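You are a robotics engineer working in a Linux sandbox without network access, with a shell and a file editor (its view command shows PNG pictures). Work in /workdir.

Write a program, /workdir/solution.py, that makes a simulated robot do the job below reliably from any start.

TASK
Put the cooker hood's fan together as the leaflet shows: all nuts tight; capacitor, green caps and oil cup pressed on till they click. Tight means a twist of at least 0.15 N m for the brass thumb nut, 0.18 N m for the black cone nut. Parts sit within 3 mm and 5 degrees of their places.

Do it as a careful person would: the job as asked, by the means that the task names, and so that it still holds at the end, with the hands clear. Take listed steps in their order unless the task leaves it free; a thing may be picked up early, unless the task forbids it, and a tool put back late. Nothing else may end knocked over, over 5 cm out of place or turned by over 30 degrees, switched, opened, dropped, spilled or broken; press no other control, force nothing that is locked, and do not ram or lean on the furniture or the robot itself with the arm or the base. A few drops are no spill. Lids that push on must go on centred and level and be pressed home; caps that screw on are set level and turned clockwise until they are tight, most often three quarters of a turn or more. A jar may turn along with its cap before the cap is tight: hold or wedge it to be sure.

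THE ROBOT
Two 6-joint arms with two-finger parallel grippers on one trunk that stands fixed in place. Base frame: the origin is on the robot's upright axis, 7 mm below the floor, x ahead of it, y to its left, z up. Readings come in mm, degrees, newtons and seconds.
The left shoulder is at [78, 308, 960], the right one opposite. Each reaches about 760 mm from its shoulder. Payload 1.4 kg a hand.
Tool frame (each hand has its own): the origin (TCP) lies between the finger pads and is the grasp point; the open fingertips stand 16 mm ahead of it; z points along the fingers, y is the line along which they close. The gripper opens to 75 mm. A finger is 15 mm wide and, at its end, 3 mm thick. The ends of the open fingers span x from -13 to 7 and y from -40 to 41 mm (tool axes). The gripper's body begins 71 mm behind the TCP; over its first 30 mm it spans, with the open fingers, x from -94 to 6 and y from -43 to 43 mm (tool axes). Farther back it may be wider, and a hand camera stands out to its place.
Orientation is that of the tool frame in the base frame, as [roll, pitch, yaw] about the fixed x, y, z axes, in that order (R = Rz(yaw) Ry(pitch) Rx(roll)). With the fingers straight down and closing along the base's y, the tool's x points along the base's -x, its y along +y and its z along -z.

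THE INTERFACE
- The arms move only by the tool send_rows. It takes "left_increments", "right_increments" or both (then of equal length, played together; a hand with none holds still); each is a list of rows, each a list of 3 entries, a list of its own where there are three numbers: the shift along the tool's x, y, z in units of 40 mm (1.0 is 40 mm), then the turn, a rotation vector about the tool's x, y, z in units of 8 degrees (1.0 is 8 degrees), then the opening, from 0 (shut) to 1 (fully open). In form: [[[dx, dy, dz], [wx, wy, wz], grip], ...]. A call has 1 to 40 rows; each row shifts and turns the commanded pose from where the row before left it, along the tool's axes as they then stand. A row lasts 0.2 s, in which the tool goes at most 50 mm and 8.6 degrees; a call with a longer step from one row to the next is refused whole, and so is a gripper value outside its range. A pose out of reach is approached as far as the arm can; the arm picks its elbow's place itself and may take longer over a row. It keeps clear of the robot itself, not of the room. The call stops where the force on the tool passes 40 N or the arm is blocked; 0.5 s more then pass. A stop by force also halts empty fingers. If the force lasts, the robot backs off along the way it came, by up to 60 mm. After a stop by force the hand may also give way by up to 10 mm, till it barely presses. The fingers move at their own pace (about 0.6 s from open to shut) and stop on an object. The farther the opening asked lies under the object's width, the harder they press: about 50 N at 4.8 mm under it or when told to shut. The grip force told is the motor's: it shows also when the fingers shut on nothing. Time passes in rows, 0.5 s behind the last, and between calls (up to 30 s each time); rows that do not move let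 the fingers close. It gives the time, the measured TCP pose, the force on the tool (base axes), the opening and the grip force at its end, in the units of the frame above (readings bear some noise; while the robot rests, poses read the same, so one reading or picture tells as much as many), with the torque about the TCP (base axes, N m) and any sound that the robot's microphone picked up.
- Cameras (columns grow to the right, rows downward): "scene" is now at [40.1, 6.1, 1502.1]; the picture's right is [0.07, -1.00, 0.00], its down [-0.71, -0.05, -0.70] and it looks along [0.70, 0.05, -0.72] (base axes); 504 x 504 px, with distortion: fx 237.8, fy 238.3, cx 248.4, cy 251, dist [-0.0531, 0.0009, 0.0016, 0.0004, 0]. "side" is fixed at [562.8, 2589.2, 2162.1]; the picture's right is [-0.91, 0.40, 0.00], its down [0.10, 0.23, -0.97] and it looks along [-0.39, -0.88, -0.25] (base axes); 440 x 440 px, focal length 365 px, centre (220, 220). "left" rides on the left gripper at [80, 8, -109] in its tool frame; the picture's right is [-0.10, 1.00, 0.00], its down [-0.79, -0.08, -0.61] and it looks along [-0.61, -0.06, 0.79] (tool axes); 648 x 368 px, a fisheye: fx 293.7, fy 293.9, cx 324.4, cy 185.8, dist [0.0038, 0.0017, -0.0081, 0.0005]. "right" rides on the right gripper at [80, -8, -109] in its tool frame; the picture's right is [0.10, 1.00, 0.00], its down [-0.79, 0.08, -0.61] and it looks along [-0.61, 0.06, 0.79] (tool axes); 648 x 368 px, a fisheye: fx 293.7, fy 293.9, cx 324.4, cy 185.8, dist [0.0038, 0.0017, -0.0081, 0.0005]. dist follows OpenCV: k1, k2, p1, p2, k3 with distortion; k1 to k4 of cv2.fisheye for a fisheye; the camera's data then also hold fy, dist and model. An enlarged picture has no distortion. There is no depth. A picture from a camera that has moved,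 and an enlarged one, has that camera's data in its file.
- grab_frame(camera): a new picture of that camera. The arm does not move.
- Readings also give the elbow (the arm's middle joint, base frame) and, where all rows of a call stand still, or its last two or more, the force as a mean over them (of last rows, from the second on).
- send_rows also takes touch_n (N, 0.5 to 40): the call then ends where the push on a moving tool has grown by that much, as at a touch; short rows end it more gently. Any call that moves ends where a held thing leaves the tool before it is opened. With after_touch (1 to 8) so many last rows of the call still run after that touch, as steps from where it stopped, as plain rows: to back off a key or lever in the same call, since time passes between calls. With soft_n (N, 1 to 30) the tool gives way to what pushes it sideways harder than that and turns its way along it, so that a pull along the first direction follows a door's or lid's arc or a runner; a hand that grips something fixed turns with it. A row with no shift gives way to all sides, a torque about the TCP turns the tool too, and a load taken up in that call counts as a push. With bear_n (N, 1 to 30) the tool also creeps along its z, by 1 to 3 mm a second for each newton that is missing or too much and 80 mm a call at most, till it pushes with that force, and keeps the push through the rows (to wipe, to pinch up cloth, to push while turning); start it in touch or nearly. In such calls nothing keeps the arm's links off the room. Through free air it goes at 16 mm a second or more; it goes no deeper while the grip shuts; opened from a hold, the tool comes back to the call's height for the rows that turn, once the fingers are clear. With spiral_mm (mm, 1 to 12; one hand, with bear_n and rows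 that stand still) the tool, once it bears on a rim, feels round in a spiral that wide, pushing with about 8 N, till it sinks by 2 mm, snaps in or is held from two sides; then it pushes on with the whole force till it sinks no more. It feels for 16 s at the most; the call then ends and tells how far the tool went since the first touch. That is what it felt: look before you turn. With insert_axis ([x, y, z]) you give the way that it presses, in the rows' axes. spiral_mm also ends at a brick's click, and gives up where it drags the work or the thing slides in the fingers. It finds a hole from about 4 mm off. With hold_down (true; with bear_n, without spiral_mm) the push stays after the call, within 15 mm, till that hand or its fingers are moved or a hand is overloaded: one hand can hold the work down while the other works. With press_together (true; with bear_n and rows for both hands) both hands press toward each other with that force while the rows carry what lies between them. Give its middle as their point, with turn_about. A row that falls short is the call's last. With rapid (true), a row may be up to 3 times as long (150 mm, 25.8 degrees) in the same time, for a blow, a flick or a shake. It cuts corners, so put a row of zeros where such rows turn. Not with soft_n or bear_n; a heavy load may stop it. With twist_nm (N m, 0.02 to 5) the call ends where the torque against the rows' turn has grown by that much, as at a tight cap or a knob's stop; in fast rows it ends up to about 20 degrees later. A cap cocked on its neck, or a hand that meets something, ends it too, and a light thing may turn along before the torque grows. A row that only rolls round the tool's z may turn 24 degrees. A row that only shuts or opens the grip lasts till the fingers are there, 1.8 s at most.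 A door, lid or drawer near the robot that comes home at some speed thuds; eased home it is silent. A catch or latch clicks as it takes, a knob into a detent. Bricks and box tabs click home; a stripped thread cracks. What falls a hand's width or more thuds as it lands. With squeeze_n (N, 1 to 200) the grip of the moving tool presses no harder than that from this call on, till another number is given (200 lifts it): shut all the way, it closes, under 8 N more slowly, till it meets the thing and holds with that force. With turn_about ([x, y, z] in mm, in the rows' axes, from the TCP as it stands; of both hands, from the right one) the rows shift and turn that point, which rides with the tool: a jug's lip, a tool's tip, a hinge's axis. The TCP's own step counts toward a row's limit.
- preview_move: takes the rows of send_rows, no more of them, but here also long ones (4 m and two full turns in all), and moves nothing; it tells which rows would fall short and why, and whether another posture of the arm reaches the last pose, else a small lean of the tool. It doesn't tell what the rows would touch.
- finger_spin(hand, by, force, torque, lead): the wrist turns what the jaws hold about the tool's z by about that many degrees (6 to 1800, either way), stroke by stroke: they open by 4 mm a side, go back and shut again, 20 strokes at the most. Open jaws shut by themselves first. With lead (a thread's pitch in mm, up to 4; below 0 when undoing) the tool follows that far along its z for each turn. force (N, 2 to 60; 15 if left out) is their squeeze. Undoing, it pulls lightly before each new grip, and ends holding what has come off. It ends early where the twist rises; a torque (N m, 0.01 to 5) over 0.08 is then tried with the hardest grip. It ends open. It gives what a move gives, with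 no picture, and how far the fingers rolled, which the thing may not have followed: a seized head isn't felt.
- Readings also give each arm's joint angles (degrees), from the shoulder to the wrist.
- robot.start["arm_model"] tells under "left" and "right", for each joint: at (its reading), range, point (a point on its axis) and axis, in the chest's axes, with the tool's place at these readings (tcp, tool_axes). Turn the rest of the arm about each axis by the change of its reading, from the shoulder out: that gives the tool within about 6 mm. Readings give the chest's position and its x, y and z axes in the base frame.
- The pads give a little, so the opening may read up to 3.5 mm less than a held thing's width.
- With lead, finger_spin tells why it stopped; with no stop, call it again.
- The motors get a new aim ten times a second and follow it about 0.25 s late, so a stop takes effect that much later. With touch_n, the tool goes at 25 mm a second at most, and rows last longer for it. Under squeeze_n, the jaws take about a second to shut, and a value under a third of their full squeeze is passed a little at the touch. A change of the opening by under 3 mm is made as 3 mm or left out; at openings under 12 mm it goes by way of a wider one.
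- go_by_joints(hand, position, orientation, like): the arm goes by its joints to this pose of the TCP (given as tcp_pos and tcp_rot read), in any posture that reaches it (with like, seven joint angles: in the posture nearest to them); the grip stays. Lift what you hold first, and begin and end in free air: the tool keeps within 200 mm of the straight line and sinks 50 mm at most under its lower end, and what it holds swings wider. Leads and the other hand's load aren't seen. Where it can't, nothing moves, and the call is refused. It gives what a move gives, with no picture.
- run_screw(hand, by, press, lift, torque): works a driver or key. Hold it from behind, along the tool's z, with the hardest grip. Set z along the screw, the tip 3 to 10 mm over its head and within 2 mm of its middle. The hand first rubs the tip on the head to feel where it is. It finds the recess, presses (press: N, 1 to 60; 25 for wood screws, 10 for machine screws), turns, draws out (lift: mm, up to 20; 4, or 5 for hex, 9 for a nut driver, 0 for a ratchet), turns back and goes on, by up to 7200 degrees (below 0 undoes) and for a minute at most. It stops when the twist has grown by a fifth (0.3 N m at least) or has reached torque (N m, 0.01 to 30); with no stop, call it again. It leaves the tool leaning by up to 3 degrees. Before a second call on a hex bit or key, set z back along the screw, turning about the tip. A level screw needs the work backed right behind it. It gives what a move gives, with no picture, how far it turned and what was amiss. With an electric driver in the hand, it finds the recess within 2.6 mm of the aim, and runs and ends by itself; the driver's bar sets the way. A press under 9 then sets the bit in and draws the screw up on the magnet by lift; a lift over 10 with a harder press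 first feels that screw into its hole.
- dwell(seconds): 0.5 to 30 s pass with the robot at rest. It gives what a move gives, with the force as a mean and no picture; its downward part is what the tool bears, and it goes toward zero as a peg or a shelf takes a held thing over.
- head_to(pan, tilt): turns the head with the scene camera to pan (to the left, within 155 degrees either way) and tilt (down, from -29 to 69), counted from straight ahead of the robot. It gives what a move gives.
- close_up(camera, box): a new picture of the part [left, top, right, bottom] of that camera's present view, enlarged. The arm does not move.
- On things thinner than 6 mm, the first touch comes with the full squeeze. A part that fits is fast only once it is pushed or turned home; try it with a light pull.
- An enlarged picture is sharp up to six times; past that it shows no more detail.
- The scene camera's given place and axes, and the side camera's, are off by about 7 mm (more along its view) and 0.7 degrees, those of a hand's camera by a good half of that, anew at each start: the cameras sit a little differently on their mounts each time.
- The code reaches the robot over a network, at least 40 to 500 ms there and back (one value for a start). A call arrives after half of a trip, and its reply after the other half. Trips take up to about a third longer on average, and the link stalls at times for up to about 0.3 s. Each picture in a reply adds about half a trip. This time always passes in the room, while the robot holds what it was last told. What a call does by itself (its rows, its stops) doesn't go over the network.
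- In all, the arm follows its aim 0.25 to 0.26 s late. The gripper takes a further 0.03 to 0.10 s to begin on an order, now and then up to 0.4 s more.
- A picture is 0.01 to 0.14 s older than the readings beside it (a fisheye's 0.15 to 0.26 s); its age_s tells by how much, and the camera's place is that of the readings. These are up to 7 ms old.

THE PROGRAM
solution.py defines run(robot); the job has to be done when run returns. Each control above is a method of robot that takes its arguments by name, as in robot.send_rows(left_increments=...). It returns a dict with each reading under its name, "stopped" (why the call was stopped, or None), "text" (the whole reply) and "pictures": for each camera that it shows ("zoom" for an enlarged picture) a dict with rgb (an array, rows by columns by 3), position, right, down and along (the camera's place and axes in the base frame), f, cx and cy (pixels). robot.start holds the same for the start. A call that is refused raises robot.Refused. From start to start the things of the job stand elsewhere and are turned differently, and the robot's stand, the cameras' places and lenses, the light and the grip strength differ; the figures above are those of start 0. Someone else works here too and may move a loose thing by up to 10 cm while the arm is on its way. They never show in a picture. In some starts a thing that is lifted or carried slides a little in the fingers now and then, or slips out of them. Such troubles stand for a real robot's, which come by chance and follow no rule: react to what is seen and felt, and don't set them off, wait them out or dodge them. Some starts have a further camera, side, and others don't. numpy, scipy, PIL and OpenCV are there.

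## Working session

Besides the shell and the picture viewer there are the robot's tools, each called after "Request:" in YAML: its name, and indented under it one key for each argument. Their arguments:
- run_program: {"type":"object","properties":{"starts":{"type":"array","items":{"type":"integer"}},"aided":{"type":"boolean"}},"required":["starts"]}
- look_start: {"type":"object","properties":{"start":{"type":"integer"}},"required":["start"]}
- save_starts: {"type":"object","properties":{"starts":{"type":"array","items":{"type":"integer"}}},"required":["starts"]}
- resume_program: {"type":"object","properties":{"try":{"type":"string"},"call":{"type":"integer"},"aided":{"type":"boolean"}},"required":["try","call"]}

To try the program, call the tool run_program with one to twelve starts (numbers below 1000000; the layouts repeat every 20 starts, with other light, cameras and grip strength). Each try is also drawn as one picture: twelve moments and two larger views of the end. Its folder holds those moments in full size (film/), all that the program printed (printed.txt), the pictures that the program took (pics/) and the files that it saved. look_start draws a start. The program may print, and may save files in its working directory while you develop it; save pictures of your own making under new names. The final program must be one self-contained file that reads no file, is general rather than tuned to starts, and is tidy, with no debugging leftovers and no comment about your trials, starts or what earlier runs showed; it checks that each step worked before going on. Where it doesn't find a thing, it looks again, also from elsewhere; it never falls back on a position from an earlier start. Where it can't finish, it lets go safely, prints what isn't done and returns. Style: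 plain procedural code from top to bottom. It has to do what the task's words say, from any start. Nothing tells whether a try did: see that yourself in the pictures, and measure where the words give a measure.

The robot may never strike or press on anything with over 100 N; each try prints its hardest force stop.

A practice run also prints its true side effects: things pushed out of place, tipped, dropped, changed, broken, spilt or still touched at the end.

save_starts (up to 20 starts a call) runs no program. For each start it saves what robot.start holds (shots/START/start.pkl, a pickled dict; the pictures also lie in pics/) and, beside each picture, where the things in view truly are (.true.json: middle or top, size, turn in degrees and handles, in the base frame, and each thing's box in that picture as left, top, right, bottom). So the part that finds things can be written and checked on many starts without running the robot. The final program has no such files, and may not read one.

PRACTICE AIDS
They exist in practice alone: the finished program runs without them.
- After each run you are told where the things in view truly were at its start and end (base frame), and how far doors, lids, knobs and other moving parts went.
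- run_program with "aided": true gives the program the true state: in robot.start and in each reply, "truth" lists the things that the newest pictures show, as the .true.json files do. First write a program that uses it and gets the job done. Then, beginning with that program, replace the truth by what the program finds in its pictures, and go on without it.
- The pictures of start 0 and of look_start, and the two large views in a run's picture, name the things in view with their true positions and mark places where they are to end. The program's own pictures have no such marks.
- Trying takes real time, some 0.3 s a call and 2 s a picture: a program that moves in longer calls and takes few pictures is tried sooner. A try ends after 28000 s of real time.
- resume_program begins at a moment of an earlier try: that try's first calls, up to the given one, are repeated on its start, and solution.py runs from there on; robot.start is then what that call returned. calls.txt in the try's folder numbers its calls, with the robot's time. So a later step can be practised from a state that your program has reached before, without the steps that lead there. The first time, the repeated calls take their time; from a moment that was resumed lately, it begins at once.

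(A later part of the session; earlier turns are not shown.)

```bash
cd /workdir && wc -l src/*.py && cat src/m0_head.py src/m2_shapes.py
```

```text
    82 src/base0.py
    81 src/exp0.py
    29 src/m0_head.py
   192 src/m1_geometry.py
   108 src/m2_shapes.py
   209 src/m3_arm.py
   174 src/m4_paths.py
   286 src/m5_vision.py
   146 src/m6_calibrate.py
   309 src/m7_find.py
   384 src/m8_handle.py
   366 src/m8b_seat.py
    97 src/m8c_screw.py
   129 src/m8d_plate.py
   159 src/m9_run.py
   118 src/vis0.py
  2869 total
"""Puts the cooker hood's fan together as its leaflet shows.

The arms calibrate themselves on the back plate, find the parts with the hand
cameras and pull the plate within reach. Then each part is stood upright if need
be, picked, lined up by eye, seated, pressed or screwed home, and checked.

Lengths are in mm, angles in degrees, poses are 4 x 4 matrices in the base frame.
"""
import contextlib
import heapq
import itertools
import math
import pickle, time, traceback  #DEV

import cv2
import numpy as np

cv2.setNumThreads(1)  #DEV
np.set_printoptions(precision=2, suppress=True, linewidth=220)  #DEV
SIDE = {'left': 1.0, 'right': -1.0}
OTHER = {'left': 'right', 'right': 'left'}
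UP = np.array([0.0, 0.0, 1.0])

ARM = {}     # for each hand: its readings, command, calibration and load
WORLD = {}   # the robot, the table, the mats, the plate and the parts
DEV = {'n': 0, 'log': None, 'save': True}  #DEV
def note(*words):  #DEV
    DEV['log'] = DEV['log'] or open('log.txt', 'w')  #DEV
    print('%4.0f %4d' % (WORLD.get('clock', 0), DEV.get('calls', 0)), *[round(float(w), 2) if isinstance(w, (float, np.floating)) else w for w in words], file=DEV['log'], flush=True)  #DEV
# ------------------------------------------------------------------ shapes

def circle(radius, step):
    count = max(8, int(2 * math.pi * radius / step))
    angles = (np.arange(count) + 0.37) * 2 * math.pi / count
    return np.c_[np.cos(angles), np.sin(angles), np.zeros(count)]


def spaced(a, b, step):
    a, b = np.array(a, float), np.array(b, float)
    count = max(1, round(length(b - a) / step))
    return a + ((np.arange(count) + 0.5) / count)[:, None] * (b - a)


def box_corners(box):
    return np.array(list(itertools.product(*zip(*box))))


def make_shape(lathes, blocks=(), step=1.0):
    """A solid of turned pieces (centre, profile of radius and height) and blocks (low, high, yaw).

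    It holds its creases and walls, which cameras see, and a skin of points for the
    hands to keep clear of. A blunt crease shows only where it is part of the silhouette.
    """
    cones, creases, tangents, flanks, walls, skin = [], [], [], [], [], []
    for (x, y), profile in lathes:
        profile = np.array(profile, float)
        for i, (radius, z) in enumerate(profile):
            sides = np.diff(profile[max(i - 1, 0):i + 2], axis=0)
            if len(sides) < 2 or angle_between(*sides) > 41:
                sides = np.array([(1, 0), (-1, 0)])
            if radius and not (i and np.array_equal(profile[i], profile[0])):
                ring = circle(radius, min(step, radius / 2.5))
                creases.append(ring * radius + (x, y, z))
                tangents.append(np.cross(UP, ring) * 2 * math.pi * radius / len(ring))
                flanks.append(ring[:, None] * sides[:, 1:] - UP * sides[:, :1])
            skin.append(circle(radius, step + 3) * radius + (x, y, z))
        for a, b in zip(profile, profile[1:]):
            cones.append((x, y, *a, *b))
            skin += [circle(r, 2 * step + 4) * r + (x, y, z) for r, z in spaced(a, b, 2 * step + 4)]
            if a[1] != b[1]:
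                levels = spaced(a, b, step)
                walls += [(x, y, r, z, (b[0] - a[0]) / (b[1] - a[1]), abs(b[1] - a[1]) / len(levels))
                          for r, z in levels]
    blocks = [(np.array(low), np.array(high), rot_z(yaw)) for low, high, yaw in blocks]
    for low, high, turn in blocks:
        for a, b in itertools.combinations(box_corners((low, high)), 2):
            if np.count_nonzero(a - b) == 1:
                line = spaced(a, b, step) @ turn.T
                beside = line[:, None] + box_corners(0.05 * np.outer((-1, 1), a == b)) @ turn.T
                filled = np.any([((lo < beside @ r) & (beside @ r < hi)).all(axis=2) for lo, hi, r in blocks], axis=0)
                creases.append(line[filled.sum(axis=1) % 4 > 0])
                tangents.append(np.tile(turn @ (b - a) / len(line), (len(creases[-1]), 1)))
                flanks.append(np.tile((UP, -UP), (len(creases[-1]), 1, 1)))
                skin.append(np.vstack([a, b, spaced(a, b, step + 3)]) @ turn.T)
    skin = np.vstack(skin)
    centre = np.array([0, 0, skin[:, 2].max() / 2])
    return {'cones': np.reshape(cones, (-1, 6)), 'walls': np.reshape(walls, (-1, 6)), 'blocks': blocks,
            'creases': np.vstack(creases), 'tangents': np.vstack(tangents), 'flanks': np.vstack(flanks), 'skin': skin,
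            'centre': centre, 'height': skin[:, 2].max(), 'girth': np.hypot(*skin.T[:2]).max(),
            'size': np.linalg.norm(skin - centre, axis=1).max()}


def tube(inner, outer, bottom, top):
    return [(inner, bottom), (outer, bottom), (outer, top), (inner, top), (inner, bottom)]


AXIS = (0.0, 0.0)
STUD_ANGLES, POST_ANGLES = (90, 210, 330), (20, 160, 270)
STUDS = [tuple(62 * rot_z(angle)[:2, 0]) for angle in STUD_ANGLES]
POSTS = [tuple(100 * rot_z(angle)[:2, 0]) for angle in POST_ANGLES]
PLATE_SLAB = np.array([115.55, 110.6, 11.4])
MAT_HEIGHT = 10.0

SHAPES = {
    'plate': make_shape(
        [(post, [(4.95, 12), (4.95, 117.7), (2.9, 117.7), (2.9, 130.6), (2, 131.6), (0, 131.6)]) for post in POSTS]
        + [(stud, [(2.65, 12), (2.65, 36.6), (1.9, 37.6), (0, 37.6)]) for stud in STUDS],
        [((-115.55, -110.6, 4.8), PLATE_SLAB, 0),
         ((69.4, -98.5, 12.6), (110, -94.45, 22.5), 0), ((69.4, -75.55, 12.6), (110, -71.5, 22.5), 0),
         ((69.4, -98.5, 12.6), (73.35, -71.5, 22.5), 0), ((106.05, -98.5, 12.6), (110, -71.5, 22.5), 0)], 3.5),
    'capacitor': make_shape([], [((-16, -9, 0), (16, 9, 34), 0)], 1.5),
    'rubber mount': make_shape([(AXIS, tube(3.5, 10, 0, 12))]),
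    'motor': make_shape(
        [(AXIS, [(0, 0), (26, 0), (26, 31), (4, 31), (4, 65), (3, 65), (3, 72), (2, 73), (0, 73)])]
        + [(stud, tube(3.8, 11, 0, 4)) for stud in STUDS],
        [((15, -9, 0), (56, 9, 4), angle) for angle in STUD_ANGLES], 2),
    'thumb nut': make_shape(
        [(AXIS, [(3.35, 0), (7, 0), (7, 7), (11.1, 7), (11.1, 17.3), (10.6, 18), (3.35, 18), (3.35, 0)])]),
    'spacer': make_shape([(AXIS, tube(4.4, 9, 0, 12))]),
    'impeller': make_shape(
        [(AXIS, [(4.4, 0), (64, 0), (64, 3), (12, 3), (12, 18), (4.4, 18), (4.4, 0)]),
         (AXIS, [(64, 3), (64, 42), (54, 42)])], step=2.5),
    'cone nut': make_shape(
        [(AXIS, [(0, 14), (4, 14), (4, 0), (13.95, 0.5), (13.95, 14.9)]),
         (AXIS, [(13.85, 14.9), (10.35, 23.7), (9.55, 24.8), (3.25, 29.6), (2.25, 30), (0, 30)])]),
    'housing': make_shape(
        [(AXIS, [(78, 104), (78, 0), (81, 0), (81, 108), (53, 108), (53, 122), (50, 122), (50, 105)])]
        + [(post, tube(3.9, 11.1, 105, 108)) for post in POSTS],
        [((-27.9, 75, 61), (27.9, 114.3, 104.4), 0)]
        + [((80, -9, 105.2), (93, 9, 107.4), angle) for angle in POST_ANGLES], 3),
    'green cap': make_shape([(AXIS, [(0, 12), (3.4, 12), (3.4, 0), (8, 0), (8, 16), (6, 18), (0, 18)])]),
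    'grease guard': make_shape(
        [(AXIS, [(47.5, 0), (48.5, 8.5), (55, 8.5), (55, 11.5), (44.8, 11.5), (24.5, 23.9), (24.5, 27.5),
                 (17.9, 27.5), (17.9, 40.9), (17.5, 42), (0, 42)])], step=2.5),
    'oil cup': make_shape(
        [(AXIS, [(0, 26), (18.5, 26), (18.5, 0), (23, 0), (23, 26), (20, 29), (0, 29)])], step=1.5),
}
```

```bash
cd /workdir && cat src/m5_vision.py
```

```text
# ------------------------------------------------------------------- seeing

FISHEYE_FOCAL, FISHEYE_CENTRE, FISHEYE_SIZE = 293.8, np.array([324.0, 185.0]), np.array([648, 368])


def camera_now(hand):
    return tool_now(hand) @ camera_mount(hand, ARM[hand]['calibration'])


def take_view(hand, centre, half):
    """An enlarged picture of a square of the hand camera's frame."""
    half = min(max(half, 54), 184)
    centre = np.clip(centre, half, FISHEYE_SIZE - half)
    box = [int(round(edge)) for edge in np.r_[centre - half, centre + half]]
    picture = WORLD['robot'].close_up(camera=hand, box=box)['pictures']['zoom']
    DEV['calls'] += 1  #DEV
    axes = np.array([picture['right'], picture['down'], picture['along']]).T
    q = inverse(hand, pose(axes, picture['position']) @ invert(CAMERA_MOUNT[hand]))
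    if q is not None:
        store_joints(hand, q)
    view = {'rgb': picture['rgb'], 'focal': picture['f'], 'centre': np.array([picture['cx'], picture['cy']]) - 0.5,
            'hand': hand, 'q': ARM[hand]['q'], 'camera': camera_now(hand)}
    view['free'] = free_pixels(view, tool_now(hand), ARM[hand]['width'])
    DEV['n'] += 1; view['n'] = DEV['n']; view['width'] = ARM[hand]['width']; view['tool'] = tool_now(hand)  #DEV
    pickle.dump({k: (v if k != 'rgb' else cv2.imencode('.jpg', v, [1, 96, cv2.IMWRITE_JPEG_SAMPLING_FACTOR, cv2.IMWRITE_JPEG_SAMPLING_FACTOR_444])[1]) for k, v in view.items() if k != 'free'}, open('view%03d.pkl' % DEV['n'], 'wb'))  #DEV
    return view


def photograph(hand, point, radius):
    """An enlarged picture of a ball in space."""
    seen = apply(invert(camera_now(hand)), point)
    centre = FISHEYE_CENTRE + FISHEYE_FOCAL * math.atan2(length(seen[:2]), seen[2]) * unit(seen[:2])
    return take_view(hand, centre, FISHEYE_FOCAL * math.atan(radius / length(seen)))


def project(view, points):
    seen = apply(invert(view['camera']), points)
    return seen[..., :2] / np.maximum(seen[..., 2:], 1) * view['focal'] + view['centre']


def back_project(view, pixel, height):
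    ray = view['camera'][:3, :3] @ np.r_[(pixel - view['centre']) / view['focal'], 1]
    return view['camera'][:3, 3] + ray * (height - view['camera'][2, 3]) / min(ray[2], -0.05)


def free_pixels(view, tool, width):
    """Marks what the hand's own fingers and body leave uncovered."""
    free = np.zeros(view['rgb'].shape[:2], np.uint8)
    free[2:-2, 2:-2] = 1
    border = int(view['focal'] * (0.012 if WORLD['mats'] else 0.04))
    pieces = [finger_corners(width, side)[rows] for side in (1, -1) for rows in (slice(30), slice(24, 42), slice(36, 54))]
    for corners in pieces + [box_corners(HAND_BOXES[0])]:
        hull = cv2.convexHull(project(view, apply(tool, corners)).astype(np.int32))
        cv2.fillConvexPoly(free, hull, 0)
        cv2.polylines(free, [hull], True, 0, 2 * border + 1)
    return free


def is_free(view, pixels):
    cells = np.clip(np.round(pixels).astype(int), 0, np.array(view['free'].shape[::-1]) - 1)
    return view['free'][cells[..., 1], cells[..., 0]] > 0


# Each colour's log red/green, log blue/green and log brightness, and how much each may vary.
COLOURS = {'wood': ((0.26, -0.27, 4.85), (0.05, 0.06, 0.6)), 'yellow': ((0.13, -0.51, 5.03), (0.05, 0.09, 0.5)),
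           'orange': ((0.39, -0.38, 4.97), (0.05, 0.06, 0.4)), 'grey': ((0.02, -0.04, 4.95), (0.08, 0.08, 0.7)),
           'black': ((0.0, 0.01, 4.35), (0.08, 0.08, 0.35)), 'white': ((0.04, -0.07, 5.35), (0.07, 0.07, 0.25)),
           'red': ((0.81, -0.12, 4.55), (0.15, 0.1, 0.6)), 'green': ((-0.6, -0.5, 4.65), (0.2, 0.2, 0.6)),
           'blue': ((-0.35, 0.4, 4.65), (0.2, 0.2, 0.6)), 'brass': ((0.26, -0.82, 4.45), (0.08, 0.14, 0.4)),
           'brown': ((0.44, -0.58, 4.6), (0.08, 0.1, 0.3)), 'slate': ((-0.01, 0.0, 4.4), (0.1, 0.15, 0.35))}


def colours(view):
    """The picture at half size in log colours, balanced on the table and the mats."""
    if 'colours' not in view:
        logs = np.log(cv2.resize(view['rgb'], None, fx=0.5, fy=0.5, interpolation=cv2.INTER_AREA) + np.float32(8))
        image = cv2.transform(logs, np.array([[1, -1, 0], [0, -1, 1], [1 / 3] * 3]))
        sample = image[::4, ::4][view['free'][::8, ::8] > 0]
        ground = np.array([COLOURS[name][0] for name in ('wood', 'yellow', 'orange', 'grey')])
        casts = np.array(list(itertools.product(np.arange(-0.09, 0.1, 0.03), repeat=2)))
        misses = np.linalg.norm((sample[::5, None] - ground)[None, ..., :2] - casts[:, None, None], axis=3).min(axis=2)
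        cast = casts[(np.minimum(misses, 0.06).mean(axis=1) + 0.1 * np.hypot(*casts.T)).argmin()]
        offsets = sample[:, None] - ground[:3]
        near = offsets[np.linalg.norm(offsets[..., :2] - cast, axis=2) < 0.05]
        view['colours'] = image - np.float32(np.median(near, axis=0) if len(near) > 150 else np.r_[cast, 0])
        view['cast'] = cast  #DEV
    return view['colours']


def likeness(view, colour):
    """How much each free pixel of the half-size picture is of this colour."""
    middle, sigma = np.float32(COLOURS[colour])
    misses = cv2.transform(np.square((colours(view) - middle) / sigma), np.ones((1, 3)))
    return np.exp(-0.5 * misses) * view['free'][::2, ::2]


def gradients(view):
    if 'gradients' not in view:
        image = 20 * np.sqrt(cv2.GaussianBlur(view['rgb'].astype(np.float32), (0, 0), 0.9) + 10)
        view['gradients'] = [cv2.Sobel(image, -1, 1, 0, scale=0.125), cv2.Sobel(image, -1, 0, 1, scale=0.125)]
    return view['gradients']


def edge_maps(view):
    """Edge strength in each of eight directions, at a quarter of the picture's size."""
    if 'edge_maps' not in view:
        gx, gy = gradients(view)
        xx, yy, xy = [cv2.pyrDown(cv2.transform(product, np.ones((1, 3)))) for product in (gx * gx, gy * gy, gx * gy)]
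        view['edge_maps'] = []
        for angle in np.arange(8) * math.pi / 8:
            c, s = math.cos(angle), math.sin(angle)
            power = xx * (c * c) + yy * (s * s) + xy * (2 * c * s)
            strength = power / (power + 8) * np.square(np.square(power / (xx + yy + 1e-6)))
            coarse = cv2.dilate(strength, np.ones((3, 3), np.uint8))[::2, ::2]
            view['edge_maps'].append(cv2.GaussianBlur(coarse, (0, 0), 0.7))
    return view['edge_maps']


def hidden_by(shape, frame, points, eye):
    """Which points this solid hides from the eye."""
    back = np.linalg.inv(frame)
    points, eye = apply(back, points), apply(back, eye)
    far = np.linalg.norm(eye - points, axis=1, keepdims=True)
    rays = (eye - points) / far
    near = np.linalg.norm(np.cross(shape['centre'] - points, rays), axis=1) < shape['size']
    p, d, far = points[near], rays[near], far[near]
    level = shape['cones'][:, 3] == shape['cones'][:, 5]
    with np.errstate(all='ignore'):
        x, y, r0, z0, r1, _ = shape['cones'][level].T
        t = (z0 - p[:, 2:]) / d[:, 2:]
        r = np.hypot(p[:, :1] + t * d[:, :1] - x, p[:, 1:2] + t * d[:, 1:2] - y)
        hit = ((t > 0.6) & (t < far) & ((r - r0) * (r - r1) < 0)).any(axis=1)
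        x, y, r0, z0, r1, z1 = shape['cones'][~level].T
        slope = (r1 - r0) / (z1 - z0)
        x, y, r = p[:, :1] - x, p[:, 1:2] - y, r0 + slope * (p[:, 2:] - z0) - 0.02
        a = d[:, :1] ** 2 + d[:, 1:2] ** 2 - (slope * d[:, 2:]) ** 2
        b = x * d[:, :1] + y * d[:, 1:2] - r * slope * d[:, 2:]
        root = np.sqrt(b * b - a * (x * x + y * y - r * r))
        for t in ((root - b) / a, (-root - b) / a):
            z = p[:, 2:] + t * d[:, 2:]
            hit |= ((t > 0.6) & (t < far) & ((z - z0) * (z - z1) < 0)).any(axis=1)
        for low, high, turn in shape['blocks']:
            t0, t1 = (low + 0.02 - p @ turn) / (d @ turn), (high - 0.02 - p @ turn) / (d @ turn)
            enter, leave = np.minimum(t0, t1).max(axis=1), np.maximum(t0, t1).min(axis=1)
            hit |= (leave > enter) & (leave > 0.6) & (enter < far[:, 0])
    near[near] = hit
    return near


def edges_of(shape, frame, eye):
    """Points and tangents of a solid's creases and of its silhouette from the eye."""
    eye = apply(np.linalg.inv(frame), eye)
    x, y, radius, z, slope, rise = shape['walls'].T
    cosine = (radius + slope * (eye[2] - z)) / (np.hypot(eye[0] - x, eye[1] - y) + 1e-6)
    shown = np.einsum('nij,nj->ni', shape['flanks'], eye - shape['creases']).prod(axis=1) <= 0
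    points, tangents = [shape['creases'][shown]], [shape['tangents'][shown]]
    for side in (1, -1):
        angle = np.arctan2(eye[1] - y, eye[0] - x) + side * np.arccos(np.clip(cosine, -1, 1))
        c, s, real = np.cos(angle), np.sin(angle), np.abs(cosine) < 1
        points.append(np.c_[x + radius * c, y + radius * s, z][real])
        tangents.append(np.c_[slope * c * rise, slope * s * rise, rise][real])
    return apply(frame, np.vstack(points)), np.vstack(tangents) @ frame[:3, :3].T


def outline(view, model, frame, blockers=()):
    """The visible edges of a model (shapes with their poses in it): points, pixels, normals, lengths."""
    eye = view['camera'][:3, 3]
    solids = [(shape, frame @ seat) for shape, seat in model]
    points, tangents = map(np.vstack, zip(*[edges_of(shape, at, eye) for shape, at in solids]))
    shown = np.flatnonzero(is_free(view, project(view, points)))
    for shape, at in list(blockers) + solids[::-1]:
        shown = shown[~hidden_by(shape, at, points[shown], eye)]
    points, pixels = points[shown], project(view, points[shown])
    along = project(view, points + 0.01 * tangents[shown]) - pixels
    lengths = np.linalg.norm(along, axis=1) + 1e-9
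    return points, pixels, along[:, ::-1] * (1, -1) / lengths[:, None], 100 * lengths


def edges_across(view, pixels, normals, reach):
    """Offsets and strengths of the picture's edges along each normal."""
    steps = np.arange(-reach - 1, reach + 2)
    where = (pixels[:, None] + steps[:, None] * normals[:, None]).astype(np.float32)
    gx, gy = [cv2.remap(gradient, where, None, cv2.INTER_LINEAR) for gradient in gradients(view)]
    power = np.square(gx * normals[:, None, :1] + gy * normals[:, None, 1:]).sum(axis=2)
    strength = power / (power + 4) * (power / ((gx * gx + gy * gy).sum(axis=2) + 1e-6)) ** 4
    size = np.sqrt(power)
    a, b, c = size[:, :-2], size[:, 1:-1], size[:, 2:]
    offsets = steps[1:-1] + np.clip(0.5 * (a - c) / np.minimum(a - 2 * b + c, -1e-6), -0.5, 0.5)
    return offsets, np.where((b >= a) & (b > c), strength[:, 1:-1], 0)


def pixel_rates(view, points):
    """How each point's pixel moves with the point."""
    axes = view['camera'][:3, :3].T
    seen = apply(invert(view['camera']), points)[..., None]
    return (axes[:2] - seen[..., :2, :] / seen[..., 2:, :] * axes[2]) * view['focal'] / seen[..., 2:, :]


def align(view, model, frame, doubt, blockers=()):
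    """Slides the model's outline over the picture to where it matches best."""
    points, pixels, normals, lengths = outline(view, model, frame, blockers)
    if len(points) < 10:
        return frame, 0.0
    rates = pixel_rates(view, points.mean(axis=0))
    scatter = rates @ doubt[:3, :3] @ rates.T + 4 * np.eye(2)
    reach = min(45, 1 + int(0.6 * math.sqrt(scatter.diagonal().max())))
    maps = [np.pad(strength, reach + 1) for strength in edge_maps(view)]
    votes = np.zeros((2 * reach + 1, 2 * reach + 1), np.float32)
    bins = np.round(np.arctan2(normals[:, 1], normals[:, 0]) * 8 / math.pi).astype(int) % 8
    for (x, y), direction in zip((np.round(pixels / 4).astype(int) + 1).tolist(), bins.tolist()):
        votes += maps[direction][y:y + 2 * reach + 1, x:x + 2 * reach + 1]
    shifts = 4.0 * (np.indices(votes.shape)[::-1].reshape(2, -1).T - reach)
    scores = votes.ravel() / len(points) - 0.008 * (shifts @ np.linalg.inv(scatter) * shifts).sum(axis=1)
    best = shifts[scores.argmax()]
    return shifted(frame, doubt[:3, :3] @ rates.T @ np.linalg.solve(scatter, best)), scores.max()


def fit(view, model, expected, doubt, blockers=(), start=None, widths=(4, 2.5, 1.5, 1.0)):
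    """Fits a model's pose to the picture's edges, given the expected pose and its covariance.

    The result's score is the share of the model's edges that the picture shows.
    """
    frame = align(view, model, expected, doubt, blockers)[0] if start is None else start
    middle = pose(np.eye(3), model[0][0]['centre'])
    trust = np.linalg.inv(doubt)
    for width in widths:
        points, pixels, normals, lengths = outline(view, model, frame, blockers)
        if len(points) < 10:
            return {'pose': expected, 'doubt': doubt, 'score': 0.0, 'support': 0.0}
        local = apply(invert(frame), points)
        offsets, strengths = edges_across(view, pixels, normals, int(3 * width) + 1)
        lengths = np.minimum(lengths, 15)
        for _ in range(4):
            points, pivot = apply(frame, local), (frame @ middle)[:3, 3]
            misses = offsets - ((project(view, points) - pixels) * normals).sum(axis=1, keepdims=True)
            odds = strengths * np.exp(-0.5 * np.square(misses / width))
            total = odds.sum(axis=1)
            weights = total / (total + 0.25) * lengths / max(15, lengths.sum() / 80) / width
            slopes = np.einsum('ni,nij->nj', normals, pixel_rates(view, points))
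            slopes = np.c_[slopes, np.radians(np.cross(points - pivot, slopes))]
            firmness = slopes.T @ (slopes * weights[:, None]) + trust
            pull = slopes.T @ (weights * (odds * misses).sum(axis=1) / (total + 1e-9))
            step = np.linalg.solve(firmness, pull + trust @ difference(expected @ middle, frame @ middle))
            frame = shifted(turned_about(frame, pivot, rotation_of(step[3:])), step[:3])
    found = (strengths * np.exp(-0.5 * np.square(misses / 1.5))).max(axis=1)
    return {'pose': frame, 'doubt': np.linalg.inv(firmness), 'score': found @ lengths / lengths.sum(),
            'support': (found - 0.25) @ lengths}


def model_of(kind):
    return [(SHAPES[kind], np.eye(4))]


def blockers_for(hand, *but):
    """The solids that may stand between this hand's camera and what it looks at."""
    solids = [(SHAPES[thing['kind']], pose_of(thing)) for thing in things(*but)]
    solids += [(make_shape([], [((2 - x, 2 - y, 0), (x - 2, y - 2, z - 2.5), 0)], 80), frame)
               for frame, (x, y, z) in WORLD['mats']]
    load = load_of(hand)
    return solids + ([(load[0], tool_now(hand) @ load[1])] if load else [])


def viewpoints(hand, point, nearest, farthest, count, askew=10):
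    """Random postures from which the hand's camera has a point in its open field."""
    random = WORLD['random']
    back = invert(camera_mount(hand, ARM[hand]['calibration']))
    bearing = heading(point - shoulder(hand))
    found = []
    for _ in range(60 * count):
        gaze = (rot_z(bearing + random.uniform(-60, 60)) @ rot_y(180 - random.uniform(12, 62))
                @ rot_z(90 + random.uniform(-2, 2) * askew))
        axes = gaze @ rot_x(-random.uniform(4, 20)) @ rot_y(random.uniform(-askew, askew))
        q = joints_for(hand, pose(axes, point - gaze[:, 2] * random.uniform(nearest, farthest)) @ back, 3)
        if q is not None:
            found.append(q)
        if len(found) == count:
            break
    return found
def show(view, label, *items):  #DEV
    image = view['rgb'][..., ::-1].copy()  #DEV
    for model, frame, *rest in items:  #DEV
        for u in outline(view, model, frame, *rest)[1]: cv2.circle(image, tuple(np.round(u * 8).astype(int)), 10, (255, 0, 255), -1, cv2.LINE_AA, 3)  #DEV
    image = image[::-1, ::-1].copy()  #DEV
    for colour, thick in (((0, 0, 0), 6), ((255, 255, 255), 2)): cv2.putText(image, '%d %s' % (view['n'], label), (8, 634), 0, 1.1, colour, thick)  #DEV
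    if DEV['save']: cv2.imwrite('v%03d.jpg' % view['n'], image)  #DEV
    return image  #DEV
```

```bash
cd /workdir && cat src/m7_find.py
```

```text
# ------------------------------------------------------------ finding parts

# For each kind: how many there are, its colour, and the height and radius of its coloured patch.
LOOKS = {'housing': (1, 'slate', 100, 78), 'motor': (1, 'blue', 20, 26), 'impeller': (1, 'grey', 15, 62),
         'grease guard': (1, 'grey', 14, 52), 'oil cup': (1, 'brown', 15, 23), 'capacitor': (1, 'grey', 9, 18),
         'cone nut': (1, 'black', 13, 14), 'spacer': (1, 'white', 8, 9), 'thumb nut': (3, 'brass', 11, 11),
         'rubber mount': (3, 'red', 7, 10), 'green cap': (3, 'green', 9, 8)}
BIG_KINDS = ('housing', 'motor', 'impeller', 'grease guard')
YAW_PERIOD = {'housing': 360, 'motor': 120, 'capacitor': 180}    # all other parts are round
TWO_ENDED = ('rubber mount', 'spacer')


def share_of(views, colour, *heights):
    """For each cell of the grid, the share of the views that see this colour there."""
    total, weights = 0, 1e-7
    for view in views:
        eye, image = view['camera'][:3, 3], likeness(view, colour)
        nearness = 1 / (np.square(GRID[:, :1, 0] - eye[0]) + np.square(GRID[:1, :, 1] - eye[1]) + 200 ** 2)
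        total += nearness * np.min([from_above(view, image, height) for height in heights], axis=0)
        weights += nearness * from_above(view, view['free'][::2, ::2], heights[0])
    return total / weights


def span_of(values, least):
    """The range that these coordinates of a filled rectangle cover."""
    edges = np.arange(values.min() - 4, values.max() + 5)
    counts = np.convolve(np.histogram(values, edges)[0], np.ones(3), 'same')
    full = np.flatnonzero(counts > least * np.percentile(counts, 80))
    return edges[full[0]] + 0.5, edges[full[-1]] + 0.5


def map_table(views):
    """Finds the mats, the table's near edge and the foot of the leaflet."""
    table = WORLD['table']
    cells = np.dstack([GRID, np.full(GRID.shape[:2], table)])
    wood = share_of(views, 'wood', table)
    patches = []
    for colour in ('yellow', 'orange'):
        mask = share_of(views, colour, table + MAT_HEIGHT, table + 3) > 0.15 + 0.5 * wood
        _, labels, stats, _ = cv2.connectedComponentsWithStats(cv2.morphologyEx(np.uint8(mask), cv2.MORPH_OPEN, disc(2)))
        if len(stats) < 2:
            raise RuntimeError('the %s mat was not found' % colour)
        patches.append(cells[labels == 1 + stats[1:, cv2.CC_STAT_AREA].argmax()])
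    yaw = (cv2.minAreaRect(np.vstack(patches)[:, :2].astype(np.float32))[2] + 45) % 90 - 45
    bench = pose(rot_z(yaw), WORLD['plate']['pose'][:3, 3])
    spans = np.array([[span_of(values, 0.23) for values in apply(invert(bench), patch).T[:2]] for patch in patches])
    WORLD['mats'] = [(bench @ pose(np.eye(3), np.r_[span.mean(axis=1), 0]), np.r_[np.ptp(span, axis=1) / 2, MAT_HEIGHT])
                     for span in spans]
    right, left = spans[:, 1].min(), spans[:, 1].max()
    depth, across, _ = apply(invert(bench), cells[wood > 0.35]).T
    edge = span_of(depth[(depth < 0) & (np.abs(across) < 140)], 0.4)[0]
    depth, across, _ = apply(invert(bench), cells[share_of(views, 'grey', table) > 0.35]).T
    feet = [np.percentile(np.r_[depth[(depth > 160) & (np.abs(across - y) < 20)], 330], 3) for y in (-80, 0, 80)]
    foot = np.polyfit((-80, 0, 80), feet, 1)
    ends = span_of(np.r_[across[(np.abs(depth - np.polyval(foot, across) - 35) < 20) & (np.abs(across) < 260)], 0], 0.5)
    leaflet = [(np.polyval(foot, y) + 0.2 * z, y, z) for y in np.linspace(*ends, 24) for z in range(0, 280, 15)]
    sides = [(x, y, z) for x in range(-300, 300, 20) for y in (left + 240, right - 270) for z in range(0, 100, 20)]
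    WORLD.update(bench=bench, edge=edge, foot=foot, right=right, left=left, walls=apply(bench, leaflet + sides))
    note('table', yaw, spans.ravel(), WORLD['mats'][0][1], WORLD['mats'][1][1], edge, foot, np.array(ends))  #DEV


def on_bench(point, inset):
    """Whether a point lies in the working area, by this much."""
    depth, across, _ = apply(invert(WORLD['bench']), point)
    far = np.polyval(WORLD['foot'], across) - 8 if abs(across) < 270 else WORLD['foot'][1] + 90
    return (WORLD['edge'] + inset < depth < far - inset
            and WORLD['right'] - 170 + inset < across < WORLD['left'] + 170 - inset)


def levels_near(point, radius):
    """The heights of the table, the mats or the plate within a radius of a point."""
    points = point + radius * np.vstack([circle(2, 1), np.zeros(3)])
    heights = np.zeros(len(points))
    for frame, corner in slabs():
        heights[(np.abs(apply(invert(frame), points)) < corner)[:, :2].all(axis=1)] = corner[2]
    return WORLD['table'] + np.unique(heights)


def resting_turns(kind, leaning):
    """The ways in which a part may stand or lie, and also lean if it is at a mat's edge."""
    if kind in BIG_KINDS:
        yaws = [rot_z(yaw) for yaw in range(0, YAW_PERIOD.get(kind, 1), 6)]
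        return yaws + [rot_z(yaw) @ rot_x(tilt) @ rot_z(-yaw)
                       for tilt, step in ((6, 45), (11, 20)) for yaw in range(0, 360, step) if leaning]
    if kind == 'capacitor':
        return [rot_z(yaw) @ rot_x(tilt) for yaw in range(0, 180, 10) for tilt in (0, 90)]
    rings = [(0, 360), (90, 22.5), (180, 360)] + [(14, 60), (28, 45), (152, 45), (166, 60)] * leaning
    return [rot_z(yaw) @ rot_x(tilt) for tilt, step in rings for yaw in np.arange(0, 360, step)
            if tilt < 90 or kind not in TWO_ENDED or tilt + yaw / 180 < 91]


def resting_height(kind, turn):
    """How high a part's middle is over what it rests on."""
    return -((SHAPES[kind]['skin'] - SHAPES[kind]['centre']) @ turn[2]).min()


def has_its_colour(view, kind, frame):
    """Whether the picture shows a part's colour where the part would be."""
    shape = SHAPES[kind]
    pixels = project(view, apply(frame, 0.2 * shape['centre'] + 0.8 * shape['skin']))
    columns, rows = (pixels[is_free(view, pixels)] // 2).astype(int).T
    return likeness(view, LOOKS[kind][1])[rows, columns].sum() > 0.04 * len(rows)


def locate(view, kind, middle, sway, blockers):
    """Finds how a part lies whose middle is within some sway mm of this point."""
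    model, centre, eye = model_of(kind), SHAPES[kind]['centre'], view['camera'][:3, 3]
    size = SHAPES[kind]['size'] * view['focal'] / length(middle - eye)
    widths = [width for width in (7, 5, 3.5, 2.5, 1.7, 1.2, 1) if width < max(2, size / 12)]
    levels = levels_near(middle, SHAPES[kind]['size'] + sway)
    lean = 4 if kind in BIG_KINDS else 12
    cases = [(level, False, spread(sway, sway, 1, 0.6, 0.6, 12)) for level in levels]
    cases.append((levels[0], True, spread(sway, sway, 3, lean, lean, 12)))
    fits = []
    for level, leaning, doubt in cases:
        guesses = []
        for turn in resting_turns(kind, leaning):
            point = eye + (middle - eye) * (level + resting_height(kind, turn) - eye[2]) / (middle - eye)[2]
            guesses.append(align(view, model, pose(turn, point - turn @ centre), doubt, blockers))
        for guess, _ in sorted(guesses, key=lambda guess: -guess[1])[:4]:
            found = fit(view, model, guess, doubt, blockers, guess, widths)
            beneath = levels_near(apply(found['pose'], centre), SHAPES[kind]['girth'] + 3 if leaning else 2)
            likely = len(beneath) > 1 if leaning else level in beneath
            fits.append((found['support'] * (0.92 if leaning else 1) * (1 if likely else 0.7), found))
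    found = max(fits, key=lambda item: item[0])[1]
    others = []
    if kind == 'housing':       # one lug may have been taken for another
        frames = [found['pose'] @ pose(rot_z(a - b)) for a, b in itertools.permutations(POST_ANGLES, 2)]
        others = [fit(view, model, frame, found['doubt'] + spread(1, 1, 1, 0.5, 0.5, 3), blockers, frame, widths)
                  for frame in frames + [found['pose']]]
    elif kind in BIG_KINDS and found['score'] < 0.66:       # or one ring for another
        turns = [rot_z(yaw) @ rot_x(tilt) @ rot_z(-yaw) for tilt in (4, 9) for yaw in range(0, 360, 45)]
        others = [fit(view, model, turned_about(found['pose'], apply(found['pose'], centre), turn),
                      spread(3, 3, 3, 4, 4, 4), blockers, widths=widths) for turn in turns]
    return max([found] + others, key=lambda other: other['support'])


def clear_views(views, point, radius, blockers):
    """The views that show a ball in space best, the nearest first."""
    ball = point + radius * np.vstack([np.eye(3), -np.eye(3)[:2], np.zeros(3)])

    def cost(view):
        hidden = ~is_free(view, project(view, ball))
        for shape, at in blockers:
            hidden |= hidden_by(shape, at, ball, view['camera'][:3, 3])
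        return length(point - view['camera'][:3, 3]) + 150 * hidden.sum()

    return sorted([view for view in views if is_free(view, project(view, ball)).sum() > 2], key=cost)


def is_taken(point):
    """Whether a known part lies there."""
    return any(length((point - middle_of(part))[:2]) < LOOKS[part['kind']][3] + 4
               or np.hypot(*(apply(pose_of(part), SHAPES[part['kind']]['skin']) - point).T[:2]).min() < 9.5 * (part['kind'] == 'motor')
               for part in things(WORLD['plate']))


def candidates(views, kind):
    """Places where a patch of this kind's colour and size shows, the clearest first."""
    _, colour, height, radius = LOOKS[kind]
    share = share_of(views, colour, WORLD['table'] + 6 + height).astype(np.float32)
    kernels = [disc(round(radius * scale / GRID_STEP)) for scale in (1, 1.8)]
    inner, outer = [cv2.filter2D(share, -1, kernel / kernel.sum()) for kernel in kernels]
    evidence = inner - (1.2 if colour == 'grey' else 1) * outer
    peaks = np.argwhere((evidence > 0.07) & (evidence >= cv2.dilate(evidence, np.ones((radius + 1,) * 2, np.uint8))))
    places = [(evidence[tuple(cell)], np.r_[GRID[tuple(cell)], WORLD['table'] + 6 + height]) for cell in peaks]
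    places.sort(key=lambda place: -place[0])
    return [(strength, point) for strength, point in places if on_bench(point, 0) and not is_taken(point)]


def examine(views, kind, point):
    """Fits a part at a candidate's place in the best view, and scores it in the next ones too."""
    blockers = [(SHAPES[thing['kind']], pose_of(thing)) for thing in things() if thing['kind'] in BIG_KINDS]
    views = clear_views(views, point, LOOKS[kind][3], blockers)[:3]
    if not views:
        return None, 0.0
    middle = np.r_[point[:2], WORLD['table'] + 8 + SHAPES[kind]['centre'][2]] if kind in BIG_KINDS else point
    sway = 3 + LOOKS[kind][3] / 6
    found = locate(views[0], kind, middle, sway, blockers)
    if kind in BIG_KINDS and found['score'] < 0.6:
        middle = apply(locate(views[0], kind, middle, 2.2 * sway, blockers)['pose'], SHAPES[kind]['centre'])
        found = max(found, locate(views[0], kind, middle, sway / 2, blockers), key=lambda other: other['support'])
    scores = [found['score']]
    coloured = has_its_colour(views[0], kind, found['pose'])
    for view in views[1:]:
        found = fit(view, model_of(kind), found['pose'], found['doubt'] + spread(1.5, 1.5, 1.5, 1, 1, 1), blockers,
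                    widths=(2.5, 1.5, 1))
        scores.append(found['score'])
    for view in views:
        view.pop('gradients', None)
    DEV['examined'] = views[-1], scores  #DEV
    return {'kind': kind, 'pose': found['pose']}, coloured * np.mean(scores)


def find_parts(views, kind):
    """Adds the parts of a kind that are not yet known and that these views show."""
    missing = LOOKS[kind][0] - sum(part['kind'] == kind for part in WORLD['parts'])
    if not missing:
        return
    finds = []
    for strength, point in candidates(views, kind)[:missing + 2]:
        part, score = examine(views, kind, point)
        note('candidate', kind, point.round(), strength, score, part and tilt_of(part['pose']))  #DEV
        if score > 0.42 and score + strength > 0.6:
            finds.append((score + strength, part))
    for _, part in sorted(finds, key=lambda find: -find[0]):
        if missing and not is_taken(part['pose'][:3, 3]):
            WORLD['parts'].append(part)
            missing -= 1


def survey(roll):
    """Pictures of the table from high above, with the wrists rolled sideways by this much."""
    plate, views = WORLD['plate']['pose'][:3, 3], []
    for hand in ('right', 'left'):
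        park()
        ends = [-SIDE[hand] * heading(point - shoulder(hand)) for point in (plate, (400, plate[1] + SIDE[hand] * 500, 0))]
        for reach, count in (((-25, 112, 82), 3), ((10, 75, 82), 4), ((38, 44, 82), 4)):
            for slew in np.linspace(*ends, count):
                swing_to(hand, [slew + 0.8 * roll, *reach, 90 + roll, 0])
                views.append(take_view(hand, (FISHEYE_CENTRE[0], 0), 150))
            ends.reverse()
    return views


def take_stock(views):
    for kind in LOOKS:
        find_parts(views, kind)


def go_and_look(hand, point, distance, *but):
    """Brings the hand's camera to a clear view of a point, from about this far."""
    points, blockers = obstacles(), blockers_for(hand, *but)
    ball = point + 12 * np.vstack([np.eye(3), -np.eye(3)[:2]])

    def cost(q):
        eye = (tool_at(hand, q) @ CAMERA_MOUNT[hand])[:3, 3]
        hidden = sum(hidden_by(shape, at, ball, eye).sum() for shape, at in blockers)
        return length(eye - point) + 60 * hidden + 2 * abs(angle_between(eye - point, UP) - 38) + 0.3 * abs(q[5])

    options = [q for q in viewpoints(hand, point, distance, distance + 170, 40)
               if clearance(tool_at(hand, q), 75, points) > 24]
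    return any(travel(hand, q) for q in sorted(options, key=cost)[:3])


def read_label(view, frame):
    """Turns a lying capacitor's frame so that its top is the end that the print lies nearer to."""
    face = np.sign(frame[2, 1])
    x, z = np.meshgrid(*[np.arange(-14.5, 14.6, 0.25)] * 2)
    pixels = project(view, apply(frame, np.dstack([x, np.full(x.shape, 9 * face), z + 17])))
    image = cv2.remap(view['rgb'].mean(axis=2), pixels.astype(np.float32), None, cv2.INTER_LINEAR)
    ink = cv2.morphologyEx(cv2.GaussianBlur(image, (0, 0), 1.5), cv2.MORPH_TOPHAT, disc(9))
    ink = ink > 0.5 * np.percentile(ink, 97)
    offset = np.array([x[ink].mean(), z[ink].mean()])
    note('label', offset, ink.mean())  #DEV
    quarter = round(math.degrees(math.atan2(*offset)) / 90)
    return frame @ turned_about(np.eye(4), SHAPES['capacitor']['centre'], rot_y(90 * quarter))


def least_score(kind):
    """The share of a part's edges that must show for it to count as seen. Those of the nuts are faint."""
    return (0.41 if kind in SCREWED else 0.49) - 0.04 * WORLD['slack']


def inspect(part):
    """Takes a close look at how a loose part lies, and tells whether it is still there."""
    kind, middle = part['kind'], middle_of(part)
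    size = SHAPES[kind]['size']
    hands = sorted(SIDE, key=lambda hand: reach_to(hand, part))
    hand = next((hand for hand in hands if go_and_look(hand, middle, 150 + 1.5 * size, part)), hands[0])
    view, blockers = photograph(hand, middle, 1.1 * size + 22), blockers_for(hand, part)
    found = locate(view, kind, middle, 5, blockers)
    if kind == 'capacitor' and abs(found['pose'][2, 1]) > 0.7:
        frame = read_label(view, found['pose'])
        found = fit(view, model_of(kind), frame, found['doubt'] + spread(1, 1, 0.5, 1, 1, 1), blockers, frame, (7, 4, 2, 1))
    note('inspect', kind, hand, view['n'], found['score'], tilt_of(found['pose']), middle_of({'kind': kind, 'pose': found['pose']}) - middle)  #DEV
    show(view, 'inspect %.2f' % found['score'], (model_of(kind), found['pose'], blockers))  #DEV
    if found['score'] > least_score(kind) and has_its_colour(view, kind, found['pose']):
        part['pose'], part['doubt'] = found['pose'], found['doubt']
        return True
    WORLD['surprise'] = middle
    look_again(hand, part)
    return False


def look_again(hand, part):
    """Forgets where a part was, and looks for it round that place."""
    kind, middle = part['kind'], middle_of(part)
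    size, views = SHAPES[kind]['size'], []
    WORLD['parts'] = [other for other in WORLD['parts'] if other is not part]
    known = len(loose(kind))
    for offsets in ([(0, -50), (0, 0), (0, 50)], [(-80, 50), (-80, -50), (80, -50), (80, 50)]):
        for offset in offsets:
            point = np.r_[middle[:2] + offset, WORLD['table']]
            go_and_look(hand, point, 320 + size / 2)
            views.append(photograph(hand, point, 180 + size))
        take_stock(views)
        if len(loose(kind)) > known:
            break


def review():
    """After a hand has met or seen something unexpected, checks that the big parts near it are where they were."""
    point = WORLD['surprise']
    for kind in BIG_KINDS:
        for part in loose(kind):
            if point is not None and length((middle_of(part) - point)[:2]) < SHAPES[kind]['girth'] + 200:
                inspect(part)
    WORLD['surprise'] = None
```

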